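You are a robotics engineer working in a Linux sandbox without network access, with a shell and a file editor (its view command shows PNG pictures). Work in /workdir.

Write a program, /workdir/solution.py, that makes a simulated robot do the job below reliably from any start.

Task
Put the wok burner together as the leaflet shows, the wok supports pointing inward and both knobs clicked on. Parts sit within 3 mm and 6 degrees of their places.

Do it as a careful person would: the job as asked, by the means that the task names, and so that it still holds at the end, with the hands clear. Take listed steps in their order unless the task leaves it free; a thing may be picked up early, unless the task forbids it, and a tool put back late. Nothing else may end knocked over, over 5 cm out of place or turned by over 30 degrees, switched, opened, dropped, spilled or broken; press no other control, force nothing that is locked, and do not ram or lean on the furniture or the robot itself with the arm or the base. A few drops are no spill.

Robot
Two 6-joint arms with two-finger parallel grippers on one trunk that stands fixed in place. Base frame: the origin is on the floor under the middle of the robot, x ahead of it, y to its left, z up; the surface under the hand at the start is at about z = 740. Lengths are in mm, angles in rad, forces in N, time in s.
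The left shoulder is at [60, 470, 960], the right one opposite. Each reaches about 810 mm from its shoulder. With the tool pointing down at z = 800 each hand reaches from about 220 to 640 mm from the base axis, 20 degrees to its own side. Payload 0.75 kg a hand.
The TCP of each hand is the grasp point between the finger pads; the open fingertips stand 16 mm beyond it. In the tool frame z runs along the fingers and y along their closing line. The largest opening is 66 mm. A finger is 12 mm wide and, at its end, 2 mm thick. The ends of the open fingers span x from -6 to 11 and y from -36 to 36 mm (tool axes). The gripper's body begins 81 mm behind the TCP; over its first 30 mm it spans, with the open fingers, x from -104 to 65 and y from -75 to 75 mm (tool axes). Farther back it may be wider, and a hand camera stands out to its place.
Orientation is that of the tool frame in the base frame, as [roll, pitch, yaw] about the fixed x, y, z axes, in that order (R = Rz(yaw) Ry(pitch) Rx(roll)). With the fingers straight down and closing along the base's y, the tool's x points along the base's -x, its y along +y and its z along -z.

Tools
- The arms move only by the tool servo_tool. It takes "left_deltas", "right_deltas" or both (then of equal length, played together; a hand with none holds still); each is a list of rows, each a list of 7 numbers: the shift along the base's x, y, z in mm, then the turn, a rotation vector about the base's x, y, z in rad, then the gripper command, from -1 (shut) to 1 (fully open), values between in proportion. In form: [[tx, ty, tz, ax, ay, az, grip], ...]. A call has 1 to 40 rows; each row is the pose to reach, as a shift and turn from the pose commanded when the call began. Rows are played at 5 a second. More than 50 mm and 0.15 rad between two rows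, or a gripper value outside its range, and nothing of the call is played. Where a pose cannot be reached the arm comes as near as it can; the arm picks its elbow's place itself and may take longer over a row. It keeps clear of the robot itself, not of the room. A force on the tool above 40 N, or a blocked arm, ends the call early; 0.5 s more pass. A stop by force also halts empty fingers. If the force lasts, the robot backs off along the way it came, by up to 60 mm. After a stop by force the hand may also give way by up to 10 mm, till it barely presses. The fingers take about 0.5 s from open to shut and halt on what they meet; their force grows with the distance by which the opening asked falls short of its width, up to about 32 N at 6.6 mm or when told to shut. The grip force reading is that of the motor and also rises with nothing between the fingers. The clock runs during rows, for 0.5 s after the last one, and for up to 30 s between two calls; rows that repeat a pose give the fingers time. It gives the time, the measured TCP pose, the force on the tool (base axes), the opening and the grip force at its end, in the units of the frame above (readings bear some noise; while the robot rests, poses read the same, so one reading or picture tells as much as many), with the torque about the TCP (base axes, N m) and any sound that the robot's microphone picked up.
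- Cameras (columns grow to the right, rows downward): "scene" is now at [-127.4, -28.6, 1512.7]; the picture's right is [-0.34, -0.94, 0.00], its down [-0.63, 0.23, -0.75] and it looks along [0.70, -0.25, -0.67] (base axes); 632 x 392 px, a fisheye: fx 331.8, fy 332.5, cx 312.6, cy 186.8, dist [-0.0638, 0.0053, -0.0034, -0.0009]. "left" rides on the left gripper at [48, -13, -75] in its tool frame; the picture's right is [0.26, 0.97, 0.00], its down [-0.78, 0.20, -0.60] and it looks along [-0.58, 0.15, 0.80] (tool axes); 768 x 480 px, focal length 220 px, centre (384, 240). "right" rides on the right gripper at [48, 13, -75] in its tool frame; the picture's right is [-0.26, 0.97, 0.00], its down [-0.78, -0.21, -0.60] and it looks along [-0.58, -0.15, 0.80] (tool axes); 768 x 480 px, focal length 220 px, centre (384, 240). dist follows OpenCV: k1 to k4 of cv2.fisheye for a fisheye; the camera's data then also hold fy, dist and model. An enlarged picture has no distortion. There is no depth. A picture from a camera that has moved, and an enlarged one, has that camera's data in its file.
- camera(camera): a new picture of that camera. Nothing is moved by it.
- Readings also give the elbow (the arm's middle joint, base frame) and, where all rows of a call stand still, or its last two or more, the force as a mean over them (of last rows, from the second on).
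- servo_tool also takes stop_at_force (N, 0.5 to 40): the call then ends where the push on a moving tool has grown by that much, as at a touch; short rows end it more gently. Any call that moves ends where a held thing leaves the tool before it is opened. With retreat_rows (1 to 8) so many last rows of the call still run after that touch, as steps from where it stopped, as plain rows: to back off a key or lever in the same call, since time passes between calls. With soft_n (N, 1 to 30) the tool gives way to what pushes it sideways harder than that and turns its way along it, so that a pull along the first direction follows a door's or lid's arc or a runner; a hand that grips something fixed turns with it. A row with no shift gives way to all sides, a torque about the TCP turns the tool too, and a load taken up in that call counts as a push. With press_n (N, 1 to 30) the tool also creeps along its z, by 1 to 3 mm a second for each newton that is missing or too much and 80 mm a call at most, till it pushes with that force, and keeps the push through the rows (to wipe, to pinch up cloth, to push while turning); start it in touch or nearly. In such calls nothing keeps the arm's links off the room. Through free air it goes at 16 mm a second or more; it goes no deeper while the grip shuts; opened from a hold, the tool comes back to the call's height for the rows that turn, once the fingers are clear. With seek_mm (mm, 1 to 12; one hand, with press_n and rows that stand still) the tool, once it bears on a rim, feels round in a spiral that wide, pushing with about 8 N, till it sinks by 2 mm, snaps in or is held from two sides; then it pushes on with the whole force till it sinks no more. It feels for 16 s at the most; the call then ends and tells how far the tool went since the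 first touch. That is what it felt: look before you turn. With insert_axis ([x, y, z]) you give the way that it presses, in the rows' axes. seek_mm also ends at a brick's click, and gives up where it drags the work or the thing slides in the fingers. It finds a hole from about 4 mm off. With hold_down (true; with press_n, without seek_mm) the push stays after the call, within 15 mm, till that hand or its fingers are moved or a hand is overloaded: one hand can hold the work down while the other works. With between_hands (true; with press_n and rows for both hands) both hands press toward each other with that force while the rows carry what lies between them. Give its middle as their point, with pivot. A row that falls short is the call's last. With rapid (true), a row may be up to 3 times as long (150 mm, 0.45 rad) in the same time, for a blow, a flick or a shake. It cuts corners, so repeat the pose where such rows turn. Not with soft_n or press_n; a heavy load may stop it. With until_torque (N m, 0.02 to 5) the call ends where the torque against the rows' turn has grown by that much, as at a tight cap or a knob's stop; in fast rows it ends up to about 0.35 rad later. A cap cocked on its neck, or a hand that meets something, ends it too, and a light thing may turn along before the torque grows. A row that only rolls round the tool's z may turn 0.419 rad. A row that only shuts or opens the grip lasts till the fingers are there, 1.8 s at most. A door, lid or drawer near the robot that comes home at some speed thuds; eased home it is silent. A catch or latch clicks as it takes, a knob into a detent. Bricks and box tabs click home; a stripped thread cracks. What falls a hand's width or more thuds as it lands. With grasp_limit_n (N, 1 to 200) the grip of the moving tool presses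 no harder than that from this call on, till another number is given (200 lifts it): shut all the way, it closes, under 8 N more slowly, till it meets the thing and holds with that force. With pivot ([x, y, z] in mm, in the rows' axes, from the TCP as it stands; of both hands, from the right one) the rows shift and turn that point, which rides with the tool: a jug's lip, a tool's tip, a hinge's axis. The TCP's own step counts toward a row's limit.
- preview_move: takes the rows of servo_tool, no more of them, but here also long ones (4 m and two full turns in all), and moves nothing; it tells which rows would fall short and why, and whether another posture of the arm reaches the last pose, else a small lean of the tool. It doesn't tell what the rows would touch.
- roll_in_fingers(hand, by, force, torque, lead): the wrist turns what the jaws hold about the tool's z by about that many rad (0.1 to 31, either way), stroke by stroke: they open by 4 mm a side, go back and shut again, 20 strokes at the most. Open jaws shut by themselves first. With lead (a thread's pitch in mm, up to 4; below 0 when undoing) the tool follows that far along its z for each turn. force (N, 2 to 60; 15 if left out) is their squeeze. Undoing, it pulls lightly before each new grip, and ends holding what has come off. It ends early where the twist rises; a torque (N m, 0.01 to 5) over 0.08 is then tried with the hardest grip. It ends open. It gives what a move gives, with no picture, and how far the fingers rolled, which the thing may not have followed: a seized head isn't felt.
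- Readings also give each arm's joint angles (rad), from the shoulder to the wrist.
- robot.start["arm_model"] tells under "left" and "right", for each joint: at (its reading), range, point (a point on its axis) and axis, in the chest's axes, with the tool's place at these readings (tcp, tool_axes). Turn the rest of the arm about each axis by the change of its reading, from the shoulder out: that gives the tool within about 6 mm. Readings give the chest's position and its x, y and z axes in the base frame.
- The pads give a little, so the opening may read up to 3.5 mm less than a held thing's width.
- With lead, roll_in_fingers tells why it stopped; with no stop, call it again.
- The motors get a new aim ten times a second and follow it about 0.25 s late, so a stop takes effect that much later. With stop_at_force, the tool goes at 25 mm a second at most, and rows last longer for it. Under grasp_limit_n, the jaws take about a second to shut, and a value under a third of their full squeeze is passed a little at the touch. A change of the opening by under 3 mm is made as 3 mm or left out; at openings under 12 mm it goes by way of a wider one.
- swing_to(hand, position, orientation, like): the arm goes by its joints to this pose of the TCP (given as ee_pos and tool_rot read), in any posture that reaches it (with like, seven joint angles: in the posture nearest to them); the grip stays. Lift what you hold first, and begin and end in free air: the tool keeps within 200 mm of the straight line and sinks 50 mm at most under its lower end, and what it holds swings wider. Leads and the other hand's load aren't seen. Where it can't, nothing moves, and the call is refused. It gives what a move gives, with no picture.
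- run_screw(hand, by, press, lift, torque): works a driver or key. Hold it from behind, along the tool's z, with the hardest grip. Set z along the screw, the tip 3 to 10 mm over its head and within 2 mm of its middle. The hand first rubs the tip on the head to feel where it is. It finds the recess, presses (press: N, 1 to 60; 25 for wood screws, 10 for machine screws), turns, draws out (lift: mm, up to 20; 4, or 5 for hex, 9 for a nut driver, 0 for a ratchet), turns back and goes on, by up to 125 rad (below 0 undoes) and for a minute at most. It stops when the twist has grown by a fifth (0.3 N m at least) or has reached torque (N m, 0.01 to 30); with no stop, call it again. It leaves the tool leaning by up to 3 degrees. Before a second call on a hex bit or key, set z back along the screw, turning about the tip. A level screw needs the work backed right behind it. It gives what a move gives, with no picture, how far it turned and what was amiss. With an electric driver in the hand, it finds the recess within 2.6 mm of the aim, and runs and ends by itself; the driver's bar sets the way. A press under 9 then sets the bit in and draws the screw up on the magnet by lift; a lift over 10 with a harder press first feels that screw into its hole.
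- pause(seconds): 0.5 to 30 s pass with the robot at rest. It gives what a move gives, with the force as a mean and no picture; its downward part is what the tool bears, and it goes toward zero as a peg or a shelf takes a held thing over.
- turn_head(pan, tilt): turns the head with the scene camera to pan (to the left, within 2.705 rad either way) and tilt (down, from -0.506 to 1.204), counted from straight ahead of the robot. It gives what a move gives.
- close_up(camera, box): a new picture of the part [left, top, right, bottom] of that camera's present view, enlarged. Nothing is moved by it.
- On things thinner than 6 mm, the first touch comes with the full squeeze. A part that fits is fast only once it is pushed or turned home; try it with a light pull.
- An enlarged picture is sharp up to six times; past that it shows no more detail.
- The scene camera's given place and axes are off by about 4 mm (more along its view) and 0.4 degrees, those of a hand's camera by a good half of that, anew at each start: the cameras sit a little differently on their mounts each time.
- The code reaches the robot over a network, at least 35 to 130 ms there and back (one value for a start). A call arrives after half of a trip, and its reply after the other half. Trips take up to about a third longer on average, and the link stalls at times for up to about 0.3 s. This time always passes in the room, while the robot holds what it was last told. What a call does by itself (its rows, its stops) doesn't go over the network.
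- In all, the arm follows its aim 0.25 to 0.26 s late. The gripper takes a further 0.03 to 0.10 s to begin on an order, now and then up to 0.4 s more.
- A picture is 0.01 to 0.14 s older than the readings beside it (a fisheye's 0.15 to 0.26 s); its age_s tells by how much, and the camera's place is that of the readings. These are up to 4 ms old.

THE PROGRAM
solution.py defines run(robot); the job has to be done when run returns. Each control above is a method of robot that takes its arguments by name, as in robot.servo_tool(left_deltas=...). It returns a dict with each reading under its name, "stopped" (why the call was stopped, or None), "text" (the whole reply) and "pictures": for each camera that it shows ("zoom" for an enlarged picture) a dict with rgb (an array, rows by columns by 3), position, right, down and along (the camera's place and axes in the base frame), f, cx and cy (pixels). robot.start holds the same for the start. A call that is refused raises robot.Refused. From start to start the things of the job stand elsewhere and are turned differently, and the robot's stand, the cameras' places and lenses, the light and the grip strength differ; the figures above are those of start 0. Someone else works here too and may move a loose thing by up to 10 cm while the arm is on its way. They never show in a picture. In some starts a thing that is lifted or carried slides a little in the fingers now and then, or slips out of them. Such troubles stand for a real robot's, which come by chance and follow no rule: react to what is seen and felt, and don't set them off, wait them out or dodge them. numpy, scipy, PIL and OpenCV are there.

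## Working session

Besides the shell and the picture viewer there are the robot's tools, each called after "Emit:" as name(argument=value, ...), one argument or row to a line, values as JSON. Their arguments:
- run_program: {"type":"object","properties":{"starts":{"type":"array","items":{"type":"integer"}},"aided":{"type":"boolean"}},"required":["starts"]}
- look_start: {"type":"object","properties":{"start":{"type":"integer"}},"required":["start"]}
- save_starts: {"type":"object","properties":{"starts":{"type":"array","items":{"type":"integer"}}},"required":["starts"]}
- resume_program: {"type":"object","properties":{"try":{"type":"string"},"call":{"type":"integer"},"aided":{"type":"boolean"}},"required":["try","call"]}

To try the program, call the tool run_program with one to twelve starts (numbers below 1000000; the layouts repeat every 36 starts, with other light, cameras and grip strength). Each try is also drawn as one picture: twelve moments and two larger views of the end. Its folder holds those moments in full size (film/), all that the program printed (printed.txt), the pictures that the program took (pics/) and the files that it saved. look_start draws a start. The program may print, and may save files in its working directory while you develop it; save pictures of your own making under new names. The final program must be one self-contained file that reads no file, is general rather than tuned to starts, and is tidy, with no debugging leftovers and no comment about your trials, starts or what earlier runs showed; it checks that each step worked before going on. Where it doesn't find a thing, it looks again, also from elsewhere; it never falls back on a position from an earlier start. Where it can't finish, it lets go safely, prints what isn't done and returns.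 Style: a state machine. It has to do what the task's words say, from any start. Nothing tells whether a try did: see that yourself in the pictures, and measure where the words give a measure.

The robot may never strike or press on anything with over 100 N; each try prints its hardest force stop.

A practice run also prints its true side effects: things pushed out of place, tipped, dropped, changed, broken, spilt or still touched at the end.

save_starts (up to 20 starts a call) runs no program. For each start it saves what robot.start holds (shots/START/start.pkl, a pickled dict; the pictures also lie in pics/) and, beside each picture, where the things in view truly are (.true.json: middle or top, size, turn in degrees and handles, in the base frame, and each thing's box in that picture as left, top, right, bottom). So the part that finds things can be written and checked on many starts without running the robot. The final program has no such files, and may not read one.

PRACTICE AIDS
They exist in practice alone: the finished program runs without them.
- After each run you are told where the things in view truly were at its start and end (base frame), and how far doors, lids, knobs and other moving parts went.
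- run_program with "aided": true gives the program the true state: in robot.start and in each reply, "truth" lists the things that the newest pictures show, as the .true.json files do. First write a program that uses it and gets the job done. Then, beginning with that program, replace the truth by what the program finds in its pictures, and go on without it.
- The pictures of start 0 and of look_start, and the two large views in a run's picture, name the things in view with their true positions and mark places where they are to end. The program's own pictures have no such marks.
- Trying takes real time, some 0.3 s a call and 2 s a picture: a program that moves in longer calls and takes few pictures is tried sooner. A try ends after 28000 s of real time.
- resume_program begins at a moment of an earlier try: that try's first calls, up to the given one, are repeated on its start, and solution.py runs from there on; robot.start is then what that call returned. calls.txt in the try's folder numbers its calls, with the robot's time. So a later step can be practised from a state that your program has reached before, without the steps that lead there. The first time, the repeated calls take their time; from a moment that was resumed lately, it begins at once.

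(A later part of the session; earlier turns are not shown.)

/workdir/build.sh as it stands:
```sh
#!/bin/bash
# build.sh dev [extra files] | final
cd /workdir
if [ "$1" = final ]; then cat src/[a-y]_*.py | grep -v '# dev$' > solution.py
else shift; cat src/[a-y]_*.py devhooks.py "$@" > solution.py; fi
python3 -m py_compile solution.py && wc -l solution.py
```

```bash
cd /workdir && cat src/g_plan.py | cut -c1-200; cat exp7.py; cat devhooks.py; cat odd.sh
```

```text
# ---------------------------------------------------------------- planning

HEADINGS = np.arange(72) * 5 * DEG
LEANS = np.r_[-20:20:5, 20:61:2.5] * DEG
PINCH = np.array([2.5, 0.0, 7.0])       # about where the pads touch a part, in tool axes
FINGERTIP = np.array([4.0, 0.0, 16.0])
HOVER = 45.0                            # how high above a grip the hand first looks
TABLE_EDGE = -208.0                     # seen from the frame


def grid(xs, ys, zs):
    return np.array(list(itertools.product(xs, ys, zs)), float)


# In tool axes: points on the skin of the gripper's body and of the right hand's camera (the left one is its mirror
# image), on a halo that the camera likes to have clear round it, and on its line of sight.
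BODY = np.vstack([grid((-18, 0, 18), np.linspace(-75, 75, 11), [-78]), grid([35], (-25, 0, 25), (-95, -122, -150)),
                  grid(np.linspace(-104, -30, 6), np.linspace(-40, 40, 5), [-90]), grid([0], (-75, 75), (-115, -150)),
                  grid([-112], (-40, 40), (-115, -150)), grid((-45, 45), (-45, 45), (-190, -240))])
CAMERA = np.vstack([grid([x], (-3, 5, 14, 22), [z])
                    for x, z in ((30, -82), (42, -73), (54, -66), (65, -80), (60, -90))])
HALO = np.vstack([grid([x], np.linspace(-36, 36, 5), [z])
                  for x, z in ((35, -68), (53, -68), (60, -78), (66, -95), (66, -125))])
SIGHT = np.array([(-0.55 * z, 0, z) for z in (-24, -34, -45, -56)])


def finger_points(opening):
    """Points on the skin of the fingers, and on what their roots sweep as they shut."""
    rows = []
    for z in (16, 11, 6, 0, -7, -15, -24, -34, -45, -51, -58, -68):
        share = min((16 - z) / 61, 1.0)
        back, front = -2 - 20 * share - 4 * (z < -50), 9.5 + 13 * share + 8.5 * (-60 < z < -50) + 3 * (z == -45)
        across = opening / 2 + np.linspace(-6 * (z < -20), 2 + 22 * share, 3 + (z < -20))
        rows.append(grid(np.linspace(back, front, 3), np.r_[across, -across], [z]))
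    return np.vstack(rows)


def gripper_points(opening):
    return np.vstack([finger_points(opening), BODY, HALO])


class Relief:
    """The heights of the table and of what stands on it."""

    def __init__(self, things, cell=2.0, corner=(60, -800), size=(940, 1500), margins=(0, 2, 4, 6, 10)):
        self.cell, self.corner = cell, np.array(corner, float)
        heights = np.full((int(size[0] / cell), int(size[1] / cell)), TABLE, np.float32)
        for thing in things:
            reach = max(thing.kind.radius, thing.kind.height) + 10
            low, high = self.cells(thing.pose[:2, 3] + [[-reach], [reach]], heights.shape)
            patch = heights[low[0]:high[0], low[1]:high[1]]
            patch[:] = np.maximum(patch, self.tops(thing, tuple(low), tuple(high)))
        discs = [cv2.getStructuringElement(cv2.MORPH_ELLIPSE, (2 * int(m / cell) + 1,) * 2) for m in margins]
        self.layers = [cv2.dilate(heights, disc) for disc in discs]

    def cells(self, places, shape):
        return np.clip(np.rint((places - self.corner) / self.cell).astype(int), 0, np.array(shape) - 1)

    def tops(self, thing, low, high):
        key = thing.pose.tobytes(), self.cell, low, high
        if thing.drawn[0] != key:
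            xy = np.moveaxis(np.mgrid[low[0]:high[0], low[1]:high[1]], 0, -1) * self.cell + self.corner
            eye, back = thing.pose[:3, 3] + UP * 1e5, inv(thing.pose)
            feet = np.c_[xy.reshape(-1, 2), np.full(xy.size // 2, TABLE)]
            hits = np.minimum(thing.kind.shape.first_hit(apply(back, eye), apply(back, feet)), 1)
            thing.drawn = key, (eye[2] + hits * (TABLE - eye[2])).reshape(xy.shape[:2])
        return thing.drawn[1]

    def headroom(self, points):
        """For each margin, how far the lowest of each row of points stays above everything."""
        i, j = np.moveaxis(self.cells(points[..., :2], self.layers[0].shape), -1, 0)
        return [(points[..., 2] - layer[i, j]).min(-1) for layer in self.layers]


def spread_points(poses, points):
    return points @ np.swapaxes(poses[..., :3, :3], -1, -2) + poses[..., None, :3, 3]


@functools.lru_cache(maxsize=None)
def grasps(kind):
    """Tool poses in the part's frame and their costs: a row for each lean, hold and side, a column for each heading."""
    rows, costs = [], []
    for (height, pad), side, lean in itertools.product(kind.holds, (-1, 1) if kind.wall else (0,), LEANS):
        G = np.tile(np.eye(4), (len(HEADINGS), 1, 1))
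        G[:, :3, :3] = tool_turn(HEADINGS, lean, -side * kind.slant)
        G[:, :3, 3] = spin(HEADINGS, 2)[..., 1] * side * kind.wall + UP * height - G[:, :3, :3] @ [PINCH[0], 0, pad]
        rows.append(G)
        costs.append(((lean - 10 * DEG) / (28 * DEG)) ** 2 + (0, 0.8, 4)[kind.holds.index((height, pad))])
    G, cost = np.array(rows), np.tile(np.array(costs)[:, None], len(HEADINGS))
    if kind.turns:
        own = Relief([Thing(kind, upright(0, 0, TABLE))], 0.5, (-100, -100), (200, 200), (0.5, 3))
        touch, near = own.headroom(spread_points(G, gripper_points(kind.width + 5)) + UP * TABLE)
        cost = np.where(touch > 0.5, cost + 0.9 * (near < 0.5), np.inf)
    return G, cost


def platform_cost(arm, poses, points):
    """The robot keeps clear of its platform by where it reads its gripper to be, and bearing down takes that lower."""
    x, _, z = np.moveaxis(spread_points(arm.chain.forward(arm.solve(poses)), points[points[:, 2] < -60]), -1, 0)
    gap = np.hypot(np.maximum(x - PLATFORM_FRONT, 0), np.maximum(z - 10 - TABLE - PLATFORM_TOP, 0)).min(-1)
    return np.where(gap > 4, 6 * ramp(gap, 22, 8) ** 2, np.inf)


def toil(arm, poses, relief, opening):
    """The cost of having the tool at each pose, and of getting there from above."""
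    cost = np.maximum(arm.strain(poses), arm.strain(shifted(poses, UP * 50)))
    fingers = finger_points(opening)
    body = np.vstack([fingers[fingers[:, 2] < -40], BODY, CAMERA * [1, 1 if arm.side == "right" else -1, 1]])
    needs = ((fingers[fingers[:, 2] > -40], 2, (np.inf, 10, 0, 1.5, 0.5)),
             (body, (-1, 2, 4, 5, 6), (np.inf, 8, 4, 2.5, 1)),
             (HALO, 2, (0, 0, 0, 3, 1.5)),
             (SIGHT, 2, (0, 4, 0, 0.5, 0)))
    for points, headroom, fines in needs:             # the headroom that each margin asks for, and the fine for less
        free = np.isfinite(cost)
        cramped = np.array(relief.headroom(spread_points(poses[free], points))).T < headroom
        cost[free] += np.where(cramped, fines, 0).sum(1)
    close = np.isfinite(cost) & (poses[..., 0, 3] < PLATFORM_FRONT + 250)
    cost[close] += platform_cost(arm, poses[close], gripper_points(opening))
    return cost


def openings(kind):
    """How wide the fingers are to take the part, and to let it go."""
    return (kind.width + 12,) * 2 if kind.wall else (kind.width + 20, kind.width + 7)


def taking_costs(arm, kind, T, relief):
    G, cost = grasps(kind)
    return cost + toil(arm, T @ G, relief, openings(kind)[0]) + arm.overload(T @ G, kind.weight)


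def putting_costs(arm, kind, T, relief):
    """For each grasp, the least cost of putting the part at T in any turn that looks the same."""
    poses = T @ grasps(kind)[0]
    cost = toil(arm, poses, relief, openings(kind)[1]) + 0.25 * arm.overload(poses, kind.weight)
    if kind is RING:                      # a lean brings the camera down to its rim
        cost += 9 * ramp(np.arccos(-poses[..., 2, 2]), 18 * DEG, 42 * DEG) ** 2
    repeats = kind.turns or len(HEADINGS)
    return np.tile(cost.reshape(len(cost), repeats, -1).min(1), repeats)


@dataclasses.dataclass
class Plan:
    cost: float
    grasp: np.ndarray             # the tool's pose in the part's frame
    arm: Arm
    part: Thing
    seat: int = None              # where the part goes: onto this seat, or else
    spot: np.ndarray = None       # to this pose on the table, to be taken anew
    landing: np.ndarray = None    # the pose into which it tips from there, if it is being stood up
    stroke: np.ndarray = None     # or the motion, in its own frame, through which it is pushed on the table


def easiest(plans):
    return min(plans, key=lambda plan: plan.cost, default=Plan(np.inf, None, None, None))


def cheapest(kind, costs):
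    index = np.unravel_index(costs.argmin(), costs.shape)
    return float(costs[index]), grasps(kind)[0][index]


def least_taking_cost(arms, kind, T, relief):
    return min(taking_costs(arm, kind, T, relief).min() for arm in arms)


def direct_plans(arms, part, seats, relief):
    kind, plans = part.kind, []
    for arm in arms:
        taking = taking_costs(arm, kind, part.pose, relief)
        for number, seat in seats.items():
            plans.append(Plan(*cheapest(kind, taking + putting_costs(arm, kind, seat, relief)), arm, part, number))
    return plans


def free_spots(frame, relief, room, inset):
    """Places on the table with so much room round them and so far from its edge, the nearest to the robot first."""
    spots = np.array([frame.pose @ pose((x, y, 0))
                      for x in np.arange(TABLE_EDGE + inset, 141, 20) for y in range(-420, 421, 20)])
    bare = cv2.distanceTransform((relief.layers[1] < TABLE + 0.5).astype(np.uint8), cv2.DIST_L2, 5) * relief.cell
    rooms = bare[tuple(relief.cells(spots[:, :2, 3], bare.shape).T)]
    return sorted(spots[rooms >= min(room, rooms.max() - 10)], key=lambda T: math.hypot(T[0, 3] - 250, T[1, 3]))


def some_of(items, count):
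    """Up to count of the items: most of the first ones, and few of the last."""
    return [items[k] for k in np.unique((np.linspace(0, 1, count) ** 3 * len(items)).astype(int)) if k < len(items)]


def crowding(kind, spot, relief):
    """For each heading of a part at a spot, the cost of its standing near other things."""
    poses = np.tile(spot, (len(HEADINGS), 1, 1))
    poses[:, :3, :3] = spot[:3, :3] @ spin(HEADINGS, 2)
    near, wide = relief.headroom(spread_points(poses, kind.shape.edges[::3, :3]))[-2:]
    return np.where(near > -1, 2.0 * (wide < -1), np.inf)


def relay_plan(arms, part, seats, frame, relief):
    """The best way to set the part down where, and so turned that, a hand can then bring it to a seat."""
    kind, (G, own) = part.kind, grasps(part.kind)
    taking = [taking_costs(arm, kind, part.pose, relief) for arm in arms]
    seating = [own + np.min([putting_costs(arm, kind, S, relief) for S in seats.values()], 0) for arm in arms]
    best, foot = Plan(np.inf, G[0, 0], arms[0], part), kind.wall or 16
    spots = [(spot, crowding(kind, spot, relief)) for spot in free_spots(frame, relief, foot + 12, min(foot + 12, 60))]
    for spot, crowded in some_of([pair for pair in spots if np.isfinite(pair[1]).any()], 60):
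        there = [taking_costs(arm, kind, spot, relief) - np.minimum(own, 99) for arm in arms]
        for k in np.flatnonzero(np.isfinite(crowded if kind.turns else crowded[:1])):
            turned = [np.roll(cost, -k, axis=1) for cost in there]
            at_once = min((a + b).min() for a, b in zip(turned, seating))
            by_a_third_grip = [(a + own).min() + b.min() + 3 for a, b in zip(turned, seating)]
            for arm, a, b, by_other_hand in zip(arms, taking, turned, by_a_third_grip[::-1]):
                cost, grasp = cheapest(kind, a + (b if kind.turns else b.min(1, keepdims=True)))
                cost += crowded[k] + min(at_once, by_other_hand)
                if cost < best.cost:
                    best = Plan(cost, grasp, arm, part, spot=spot @ upright(0, 0, 0, HEADINGS[k]))
    return best


def swivel_plan(arms, part, relief):
    """A push of the shut fingers on a support's arm, which turns that out of the way of a grip round the hub."""
    kind, plans, crowded = part.kind, [], crowding(part.kind, part.pose, relief)
    swerve, lean = (angles.ravel() for angles in np.meshgrid(np.arange(-60, 61, 5) * DEG, LEANS[LEANS >= 0]))
    for sense, count in itertools.product((-1, 1), (7, 10, 13)):
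        G = pose(turn=tool_turn(swerve - sense * math.pi / 2, lean))
        G[:, :3, 3] = (-48, 14 * sense, 24) - G[:, :3, :3] @ [0, 0, 16]
        angle = sense * HEADINGS[count]
        after = least_taking_cost(arms, kind, part.pose @ upright(0, 0, 0, sense * HEADINGS[count - 1]), relief)
        after += crowded[sense * np.arange(1, count)].max() + 2
        for arm in arms:
            ends = [toil(arm, part.pose @ upright(0, 0, 0, yaw) @ G, relief, 0) for yaw in (0, angle / 2, angle)]
            costs = np.max(ends, 0) + swerve ** 2 + lean ** 2 + after
            plans.append(Plan(float(costs.min()), G[costs.argmin()], arm, part, stroke=upright(0, 0, 0, angle)))
    return easiest(plans)


def shove_plan(arms, part, frame, relief, whole):
    """A push of the shut fingers that slides a part toward more room and nearer to an arm.

    The relief is without the part, and the whole one is with it."""
    outline, plans = apply(part.pose, part.kind.shape.edges[:, :3]), []
    ways = spin(HEADINGS[::3], 2)[..., 0]
    heading, lean, gap = grid(HEADINGS[::2], LEANS[::3], (8, 16, 28)).T
    for way in ways:
        end, local = part.middle + 50 * way, (outline - part.middle) @ np.c_[way, np.cross(UP, way)]
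        blocked = relief.headroom(np.array([outline + length * way for length in (10, 30, 50)]))[0].min() < -1
        if blocked or way[0] < 0 and apply(inv(frame.pose), end)[0] < TABLE_EDGE + 50:
            continue
        around = np.array([(*end[:2], TABLE) + radius * ways for radius in (30, 50, 70, 90)]).reshape(-1, 1, 3)
        far = min(norm((end - arm.chain.shoulder)[:2]) for arm in arms)
        after = 40 * np.mean(relief.headroom(around)[0] < -1) + 15 * ramp(far, 520, 720) + 10 * ramp(end[0], 300, 220)
        hidden = 6 * np.maximum(spin(heading, 2)[..., 0] @ way, 0)        # by the fingers, from the camera
        tips = (*part.middle[:2], TABLE + 8) + np.outer(local[np.abs(local[:, 1]) < 12, 0].min() - gap, way)
        tools = pose(turn=tool_turn(heading, lean))
        tools[:, :3, 3] = tips - tools[:, :3, :3] @ FINGERTIP
        for arm in arms:
            ends = [toil(arm, tools, whole, 0), *(toil(arm, shifted(tools, s * way), relief, 0) for s in (30, 60))]
            costs = np.max(ends, 0) + lean ** 2 + gap / 8 + hidden + after
            plans.append(Plan(float(costs.min()), inv(part.pose) @ tools[costs.argmin()], arm, part,
                              stroke=pose(60 * way @ part.pose[:3, :3])))
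    return easiest(plans)


@functools.lru_cache(maxsize=None)
def odd_grasps(kind):
    """Fingertip grasps for a part that lies askew: a row for each heading and end, a column for each lean all round."""
    ends = (49,) if kind is HEAD else (kind.holds[1][0] - 1, 9)
    G = np.tile(np.eye(4), (len(kind.axes) * len(ends), len(HEADINGS), 1, 1))
    for row, (heading, height) in zip(G, itertools.product(kind.axes, ends)):
        row[:, :3, :3] = tool_turn(heading * DEG, HEADINGS)
        row[:, :3, 3] = UP * height - row[:, :3, :3] @ [PINCH[0], 0, 10]
    x, y, z = np.moveaxis(spread_points(np.linalg.inv(G), kind.shape.edges[:, :3]), -1, 0)
    share = np.minimum((16 - z) / 61, 1)
    beside = np.maximum(np.maximum(-1.5 - 19.7 * share - x, x - 8.4 - 13.6 * share), z - 16)
    swept = (np.abs(y) > kind.width / 2 + 1) & (np.abs(y) < openings(kind)[0] / 2 + 3 + 22 * share)
    room = np.where(swept | (z < -60), beside, 10).min(-1)
    beyond = np.abs(G[..., 2, 3] + 16 * G[..., 2, 2] - kind.height / 2) > kind.height / 2 - 4
    return G, np.where(room > 1, 3 * ramp(room, 5, 1) + 3 * beyond, np.inf)


def odd_costs(arm, kind, poses, relief):
    """For each pose of the part, the cost of each odd grasp. The fingers have to close level."""
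    G, costs = odd_grasps(kind)[0], []
    for batch in np.array_split(poses, len(poses) // 24 + 1):
        tools = batch[:, None, None] @ G
        lean = np.arctan2(-tools[..., 2, 0], -tools[..., 2, 2])
        level = (np.abs(tools[..., 2, 1]) < 0.06) & (lean > -38 * DEG) & (lean < 57 * DEG)
        costs.append(np.full(level.shape, np.inf))
        costs[-1][level] = (toil(arm, tools[level], relief, openings(kind)[0]) + arm.overload(tools[level], kind.weight)
                            + ((lean[level] - 8 * DEG) / (30 * DEG)) ** 2)
    return np.concatenate(costs)


def righting_plan(arms, part, frame, relief):
    """The first of at most three moves that stand a fallen part up. Each may leave it to tip the last bit by itself."""
    kind, (G, own) = part.kind, odd_grasps(part.kind)
    spots = some_of(free_spots(frame, relief, kind.radius + 40, 70), 16)
    places = np.array([spot @ upright(0, 0, 0, yaw) @ rest
                       for rest in kind.rests for spot in spots for yaw in HEADINGS[::4]])
    slacks = np.arange(-1, 2) if kind is HEAD else np.arange(-5, 6)
    there = [odd_costs(arm, kind, shifted(places, UP * 5), relief) for arm in arms]
    left = np.where(places[:, 2, 2] > 0.98, np.linalg.norm(places[:, :3, 3] - part.middle, axis=1) / 400, np.inf)
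    for _ in range(3):
        putting = [cost + left[:, None, None] for cost in there]
        onward = [np.array([np.roll(cost.min(0), -k, 1) + own + 0.08 * k * k + 4 for k in slacks]) for cost in putting]
        left = np.min([left] + [(cost + after.min(0)).min((1, 2)) for cost, after in zip(there, onward)], 0)
    count = kind.turns or len(HEADINGS)
    spins = np.array([upright(0, 0, 0, k * 2 * math.pi / count) for k in range(count)])
    totals = np.array([odd_costs(arm, kind, part.pose @ spins, relief)[:, None] + after
                       for arm, after in zip(arms, onward)])
    a, turn, slack, row, lean = np.unravel_index(totals.argmin(), totals.shape)
    last = (lean + slacks[slack]) % len(HEADINGS)
    landing, grasp = places[putting[a][:, row, last].argmin()], spins[turn] @ G[row, lean]
    spot = landing @ G[row, last] @ inv(grasp)
    return Plan(float(totals.min()), grasp, arms[a], part, None, shifted(spot, UP * (TABLE - kind.heights(spot)[0])),
                landing @ inv(spins[turn]))


def easiest_turn(arm, kind, T, grasp, relief, count):
    """Of count turns of the part at T, the one in which the hand best lets it go, and its cost."""
    options = np.array([T @ upright(0, 0, 0, k * 2 * math.pi / count) for k in range(count)])
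    costs = toil(arm, options @ grasp, relief, openings(kind)[1])
    return options[costs.argmin()], float(costs.min())


def unloading_spot(arm, kind, grasp, meant, spots, relief):
    """The best pose on the table for a part that is held askew: upright, or so nearly that it rights itself."""
    here, opening, options = (arm.tool @ inv(grasp))[:3, 3], openings(kind)[1], []
    for share in (0.0, 0.5, 1.0):
        tilted = pose(turn=rot(rotvec(meant @ inv(grasp)) * share))
        foot, tips = kind.heights(tilted)[0], apply(tilted @ grasp, gripper_points(opening))[:, 2].min() - 3
        places = np.array(spots)[:, None] @ pose(turn=spin(HEADINGS[::2], 2)) @ shifted(tilted, -UP * min(foot, tips))
        costs = toil(arm, places @ grasp, relief, opening) + np.linalg.norm(places[..., :3, 3] - here, axis=-1) / 200
        costs += (angle_between(tilted[:3, 2], UP) / (8 * DEG)) ** 2 + max(foot - tips, 0) / 2
        options.append((costs.min(), places[np.unravel_index(costs.argmin(), costs.shape)]))
    return min(options, key=lambda option: option[0])


def route(arm, goal, relief, points):
    """Joint positions that lead up, and others across and down to the goal, with the points (tool axes) kept clear."""
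    start, best = arm.tool, None
    for height in TABLE + np.array([60, 100, 130, 160, 190, 220, 260, 300, 340]):
        up, down = (arm.line(T, shifted(T, UP * max(height - T[2, 3], 0))) for T in (start, goal))
        a, b = up[-1], down[-1]
        for tucked in (0.0, 0.25, 0.5):
            via = np.minimum((a + b) / 2 + tucked * np.array([0, -1, 1, 0, 0, 0]), arm.chain.limits[:, 1] - 0.1)
            shares = np.linspace(0, 1, int(np.abs(b - a).max() / 0.03) + 3)[:, None]
            path = np.vstack([a + (via - a) * shares, via + (b - via) * shares])
            room = relief.headroom(spread_points(arm.tool_at(path), points))[-1].min()
            if best is None or room > best[0] + 3:
                best = room, (up, [via] + down[::-1])
            if room > 14:
                return best[1]
    trace("route room", best[0])  # dev
    return best[1]
# drop experiment: large parts are let go over other parts
_grip = Builder.grip; _drops = collections.Counter(); _run = run; _ON = [False]; _tick = Builder.tick_off
_WANT = {PAN: 3, HEAD: 3, RING: 3, SUPPORT: 4}
_survey = Builder.survey
def grip(self):
    nxt = _grip(self)
    kind, arm = self.kind, self.arm
    if not _ON[0] or nxt not in (self.carry, self.set_down) or _drops[kind] >= _WANT.get(kind, 0) or self.plan.landing is not None:
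        return nxt
    others = [p for p in self.scene.loose() if p is not self.part and p.kind.radius < 70]
    relief = self.relief(self.part)
    for _ in range(300):
        o = others[_rng.integers(len(others))]
        far = _rng.uniform(*{PAN: (20, 70), HEAD: (28, 50), RING: (78, 92), SUPPORT: (10, 30)}[kind])
        a = _rng.uniform(0, 2 * math.pi)
        p = o.pose[:3, 3] + far * np.array([math.cos(a), math.sin(a), 0])
        T = upright(p[0], p[1], TABLE + 30, a if kind is SUPPORT else _rng.uniform(0, 6.28))
        local = apply(inv(self.scene.frame.pose), p)
        if local[0] < -120 or abs(local[1]) > 440: continue
        room = relief.headroom(apply(T, kind.shape.edges[:, :3]))[1]
        if room < -15: continue
        T = shifted(T, UP * (8 - min(room, 5) + _rng.uniform(0, 25)))
        if toil(arm, (T @ self.grasp)[None], relief, 50)[0] < 3: break
    else:
        return nxt
    _drops[kind] += 1
    self.travel(arm, T @ self.grasp)
    trace("#### TEST DROP", kind.name, T[:3, 3], "on", o.kind.name, o.pose[:2, 3])
    self.setbacks = 0
    try: arm.fingers(openings(kind)[0] + 6)
    except Blocked: pass
    return self.drop_out
Builder.grip = grip
def tick_off(self):
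    nxt = _tick(self)
    return self.finish if _ON[0] and self.kind is SUPPORT and _drops[SUPPORT] >= _WANT[SUPPORT] else nxt
Builder.tick_off = tick_off
def run(robot):
    global STEPS, _rng
    truth = robot.start["truth"]
    things = truth if isinstance(truth, list) else [t for v in truth.values() for t in v]
    pan = next(t for t in things if t["name"] == "enamel drip pan")
    c = pan.get("centre") or pan.get("middle")
    _ON[0] = not (abs(c[0] - 652) < 2 and abs(c[1] + 342) < 2)
    _rng = np.random.default_rng(int(abs(robot.start["left_ee_pos"][0] * 10)))
    if _ON[0]: STEPS = (PAN, HEAD, RING, SUPPORT)
    _run(robot)


# ---- dev hooks
import os, time, pickle
np.set_printoptions(precision=1, suppress=True, linewidth=200)
_T0 = time.time(); _N = [0, 1]
def trace(*a):
    with open('trace.txt', 'a') as f:
        print(*[('%.2f' % x if isinstance(x, float) else x) for x in a], file=f)
def show(tag, view, bodies, screens=()):
    im = np.clip(view.image * 170, 0, 255).astype(np.uint8)[:, :, ::-1].copy()
    c = Contour(view, bodies, screens, True).search(4)
    if len(c.points):
        ok = agreement(c.offsets, c.merits, np.zeros(len(c.points)), 1.5)[1]
        for p, r, w in zip(c.pixels, c.rims, ok):
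            cv2.circle(im, (int(p[0] * 16), int(p[1] * 16)), 12, ((0, 255, 0) if r else (255, 255, 0)) if w > 0.3 else (255, 0, 255), -1, cv2.LINE_AA, 4)
    os.makedirs('v', exist_ok=True); _N[0] += 1
    cv2.imwrite('v/%03d_%s.jpg' % (_N[0], tag), im, [cv2.IMWRITE_JPEG_QUALITY, 88])
    with open('trace.txt', 'r+') as f:
        s = f.read(); f.seek(len(s) - 1); f.write(' #%d\n' % _N[0])

_LOG = {'moves': [], 'fits': []}
def trace_reply(arm, reply):
    arm.last = reply
    extra = [l for l in reply["text"].splitlines() if not l.startswith(("left_", "right_", "chest", "head", "t:", "left joints allow", "right joints allow"))]
    if extra: trace("!!", *extra)
def log_move(arm, start, aim, rows):
    import sys
    _LOG['moves'].append(dict(side=arm.side, start=start, aim=aim, end=arm.joints, cmd=arm.command, way=arm.way, burden=arm.burden, trim=arm.trim, rows=rows, by=[sys._getframe(k).f_code.co_name for k in (2, 3, 4)]))
def _name(shape):
    return next((k.name for k in (FRAME, LEAFLET, *STEPS) if k.shape is shape), None) or float(np.abs(shape.edges[:, 1]).min() * 2)
def log_fit(tag, view, bodies, screens, **more):
    _LOG['fits'].append(dict(tag=tag, n=_N[0] + 1, meta=view.meta, pose=view.pose, bodies=[(_name(s), T) for s, T in bodies], screens=[(_name(s), T) for s, T in screens], **more))
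    if tag == 'placed': flush_logs()
def flush_logs():
    pickle.dump(_LOG, open('log.pkl', 'wb'))
#!/bin/bash
# only the lines with something unusual
./tr.sh "$@" | awk '/^####/{print substr($0,1,110); next} {n=gsub(/\^/,"^"); if (n>4 || /DROP|LOST|BLOCK|ASIDE|NOT SEATED|NO PLAN|GIVE|route room| h\.[0-4]| L\.[0-5]|P0\.[0-4]|centre|thud|HEAD/ || $0 ~ /cost ([5-9]|[1-9][0-9])\./) print substr($0,1,'${W:-420}')}' | sed -E 's/ \|  searched [.0-9]+ [.0-9]+//g; s/( \| around)+/ | around+/g; s/ \(the readings are from after the stop\)//g; s/; the commanded pose is now the measured one//g'
```

```bash
cd /workdir && cat sub.py ed.py | head -60; ./build.sh final; awk 'length>120 {print FILENAME": "FNR": "length}' solution.py; python3 chk.py; cat chk.py; cat tr.sh
```

```text
def sub(f,a,b,n=1):
    s=open(f).read(); assert a in s,(f,a); open(f,'w').write(s.replace(a,b,n))
def between(f,a,b,new):
    s=open(f).read(); i=s.index(a); j=s.index(b,i+1) if b else len(s); open(f,'w').write(s[:i]+new+s[j:])
from sub import *
g='src/g_plan.py'
sub(g,'''    swivel: float = 0.0           # or the angle through which it is pushed round where it stands
''','''    stroke: np.ndarray = None     # or the motion, in its own frame, through which it is pushed on the table
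''')
sub(g,'''G[costs.argmin()], arm, part, swivel=angle))
    return easiest(plans)
''','''G[costs.argmin()], arm, part, stroke=upright(0, 0, 0, angle)))
    return easiest(plans)


def shove_plan(arms, part, frame, relief, whole):
    """A push of the shut fingers that slides a part toward more room and nearer to an arm.

    The relief is without the part, and the whole one is with it."""
    outline, plans = apply(part.pose, part.kind.shape.edges[:, :3]), []
    ways = spin(HEADINGS[::3], 2)[..., 0]
    heading, lean, gap = grid(HEADINGS[::2], LEANS[::3], (8, 16, 28)).T
    for way in ways:
        end, local = part.middle + 50 * way, (outline - part.middle) @ np.c_[way, np.cross(UP, way)]
        blocked = relief.headroom(np.array([outline + length * way for length in (10, 30, 50)]))[0].min() < -1
        if blocked or way[0] < 0 and apply(inv(frame.pose), end)[0] < TABLE_EDGE + 50:
            continue
        around = np.array([(*end[:2], TABLE) + radius * ways for radius in (30, 50, 70, 90)]).reshape(-1, 1, 3)
        far = min(norm((end - arm.chain.shoulder)[:2]) for arm in arms)
        after = 40 * np.mean(relief.headroom(around)[0] < -1) + 15 * ramp(far, 520, 720) + 10 * ramp(end[0], 300, 220)
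        hidden = 6 * np.maximum(spin(heading, 2)[..., 0] @ way, 0)        # by the fingers, from the camera
        tips = (*part.middle[:2], TABLE + 8) + np.outer(local[np.abs(local[:, 1]) < 12, 0].min() - gap, way)
        tools = pose(turn=tool_turn(heading, lean))
        tools[:, :3, 3] = tips - tools[:, :3, :3] @ FINGERTIP
        for arm in arms:
            ends = [toil(arm, tools, whole, 0), *(toil(arm, shifted(tools, s * way), relief, 0) for s in (30, 60))]
            costs = np.max(ends, 0) + lean ** 2 + gap / 8 + hidden + after
            plans.append(Plan(float(costs.min()), inv(part.pose) @ tools[costs.argmin()], arm, part,
                              stroke=pose(60 * way @ part.pose[:3, :3])))
    return easiest(plans)
''')
sub(g,'''HOVER = 45.0 ''','''FINGERTIP = np.array([4.0, 0.0, 16.0])
HOVER = 45.0 ''')
sub(g,'''(-48, 14 * sense, 24) - G[:, :3, :3] @ [0, 0, 16]''','''(-48, 14 * sense, 24) - G[:, :3, :3] @ [0, 0, 16]''')
i='src/i_task.py'
sub(i,'''FINGERTIP = np.array([4.0, 0.0, 16.0])
''','')
sub(i,'''"swivel", plan.swivel / DEG,''','''"stroke", None if plan.stroke is None else plan.part.pose[:3, :3] @ plan.stroke[:3, 3],''')
sub(i,'''arm.opening = 0.0 if self.plan.swivel else openings(kind)[0]''','''arm.opening = openings(kind)[0] if self.plan.stroke is None else 0.0''')
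sub(i,'''        return self.swivel if self.plan.swivel else self.grip
''','''        return self.grip if self.plan.stroke is None else self.shove
''')
sub(i,'''    def swivel(self):
        """Pushes a support round on the table. How far it has followed is then looked at."""
        arm, part = self.arm, self.part
        poses = [part.pose @ upright(0, 0, 0, yaw) for yaw in np.linspace(0, self.plan.swivel, 12)]
''','''    def shove(self):
        """Pushes the part along, or round, on the table. How far it has followed is then looked at."""
        arm, part, stroke = self.arm, self.part, self.plan.stroke
        poses = [part.pose @ pose(stroke[:3, 3] * share, rot(rotvec(stroke) * share)) for share in np.linspace(0, 1, 12)]
2340 solution.py
solution.py: 1996: 121
stored never read []
undefined set()
long []
import ast,sys,re,collections
src=open('solution.py').read()
t=ast.parse(src)
names=collections.Counter(re.findall(r'[A-Za-z_]\w*',src))
for n in ast.walk(t):
    if isinstance(n,(ast.FunctionDef,ast.ClassDef)) and names[n.name]<2 and not n.name.startswith('__'): print('unused def',n.name,n.lineno)
for n in t.body:
    if isinstance(n,ast.Assign):
        for x in ast.walk(n):
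            if isinstance(x,ast.Name) and isinstance(x.ctx,ast.Store) and names[x.id]<2: print('unused const',x.id)
for f in ast.walk(t):
    if isinstance(f,ast.FunctionDef):
        st={x.id for x in ast.walk(f) if isinstance(x,ast.Name) and isinstance(x.ctx,ast.Store)}
        ld={x.id for x in ast.walk(f) if isinstance(x,ast.Name) and isinstance(x.ctx,ast.Load)}
        args={a.arg for a in f.args.args}
        for v in (st|args)-ld-{'_','self'}: print('unused var',f.name,v,f.lineno)
attrs=collections.Counter()
stores=set()
for x in ast.walk(t):
    if isinstance(x,ast.Attribute):
        if isinstance(x.ctx,ast.Store): stores.add(x.attr)
        else: attrs[x.attr]+=1
print('stored never read',[a for a in stores if not attrs[a]])
import builtins
defined={x.id for x in ast.walk(t) if isinstance(x,ast.Name) and isinstance(x.ctx,ast.Store)}|{n.name for n in ast.walk(t) if isinstance(n,(ast.FunctionDef,ast.ClassDef))}|{a.arg for a in ast.walk(t) if isinstance(a,ast.arg)}|{(a.asname or a.name).split('.')[0] for a in ast.walk(t) if isinstance(a,ast.alias)}|{h.name for h in ast.walk(t) if isinstance(h,ast.ExceptHandler)}
print('undefined',{x.id for x in ast.walk(t) if isinstance(x,ast.Name) and x.id not in defined and not hasattr(builtins,x.id)})
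L=src.split('\n')
print('long',[(i+1,len(l)) for i,l in enumerate(L) if len(l)>125])
#!/bin/bash
# compact trace: one line per part
for r in "$@"; do echo; echo -n "#### $r"; grep -v -E "assembly|  frame|  head|  crown|sighting|^roll call|^lower |^at grasp|^push" runs/$r/trace.txt | sed -E 's/ +/ /g; s/\[ /[/g; s/ \]/]/g' | awk '
/^==/{printf "\n%s", $0; next}
/^mount/{printf " m%s", $2; next}
/^calibrate/{printf " %s", $3; next}
/^look around/{printf " | around"; next}
/^look/{printf " L%s", $2; if($2<0.5) printf "%s",$NF; next}
/^ hold/{if($2<0.55) printf " h%s%s",$2,$NF; next}
/^recognise/{next}
/^carry/{printf " c%s", $3; next}
/^line up/{printf " ^"; next}
/^lowered/{printf " v%s,%s,%s", $2,$3,$4; next}
/^placed/{printf " P%s %s,%s,%s %s", $2,$3,$4,$5,$NF; next}
{printf " | %s", substr($0,1,200)}' | tr -d '[]' | sed 's/ spot None//; s/ 0\./ ./g; s/L0\./L./g; s/h0\./h./g'; done; echo
```

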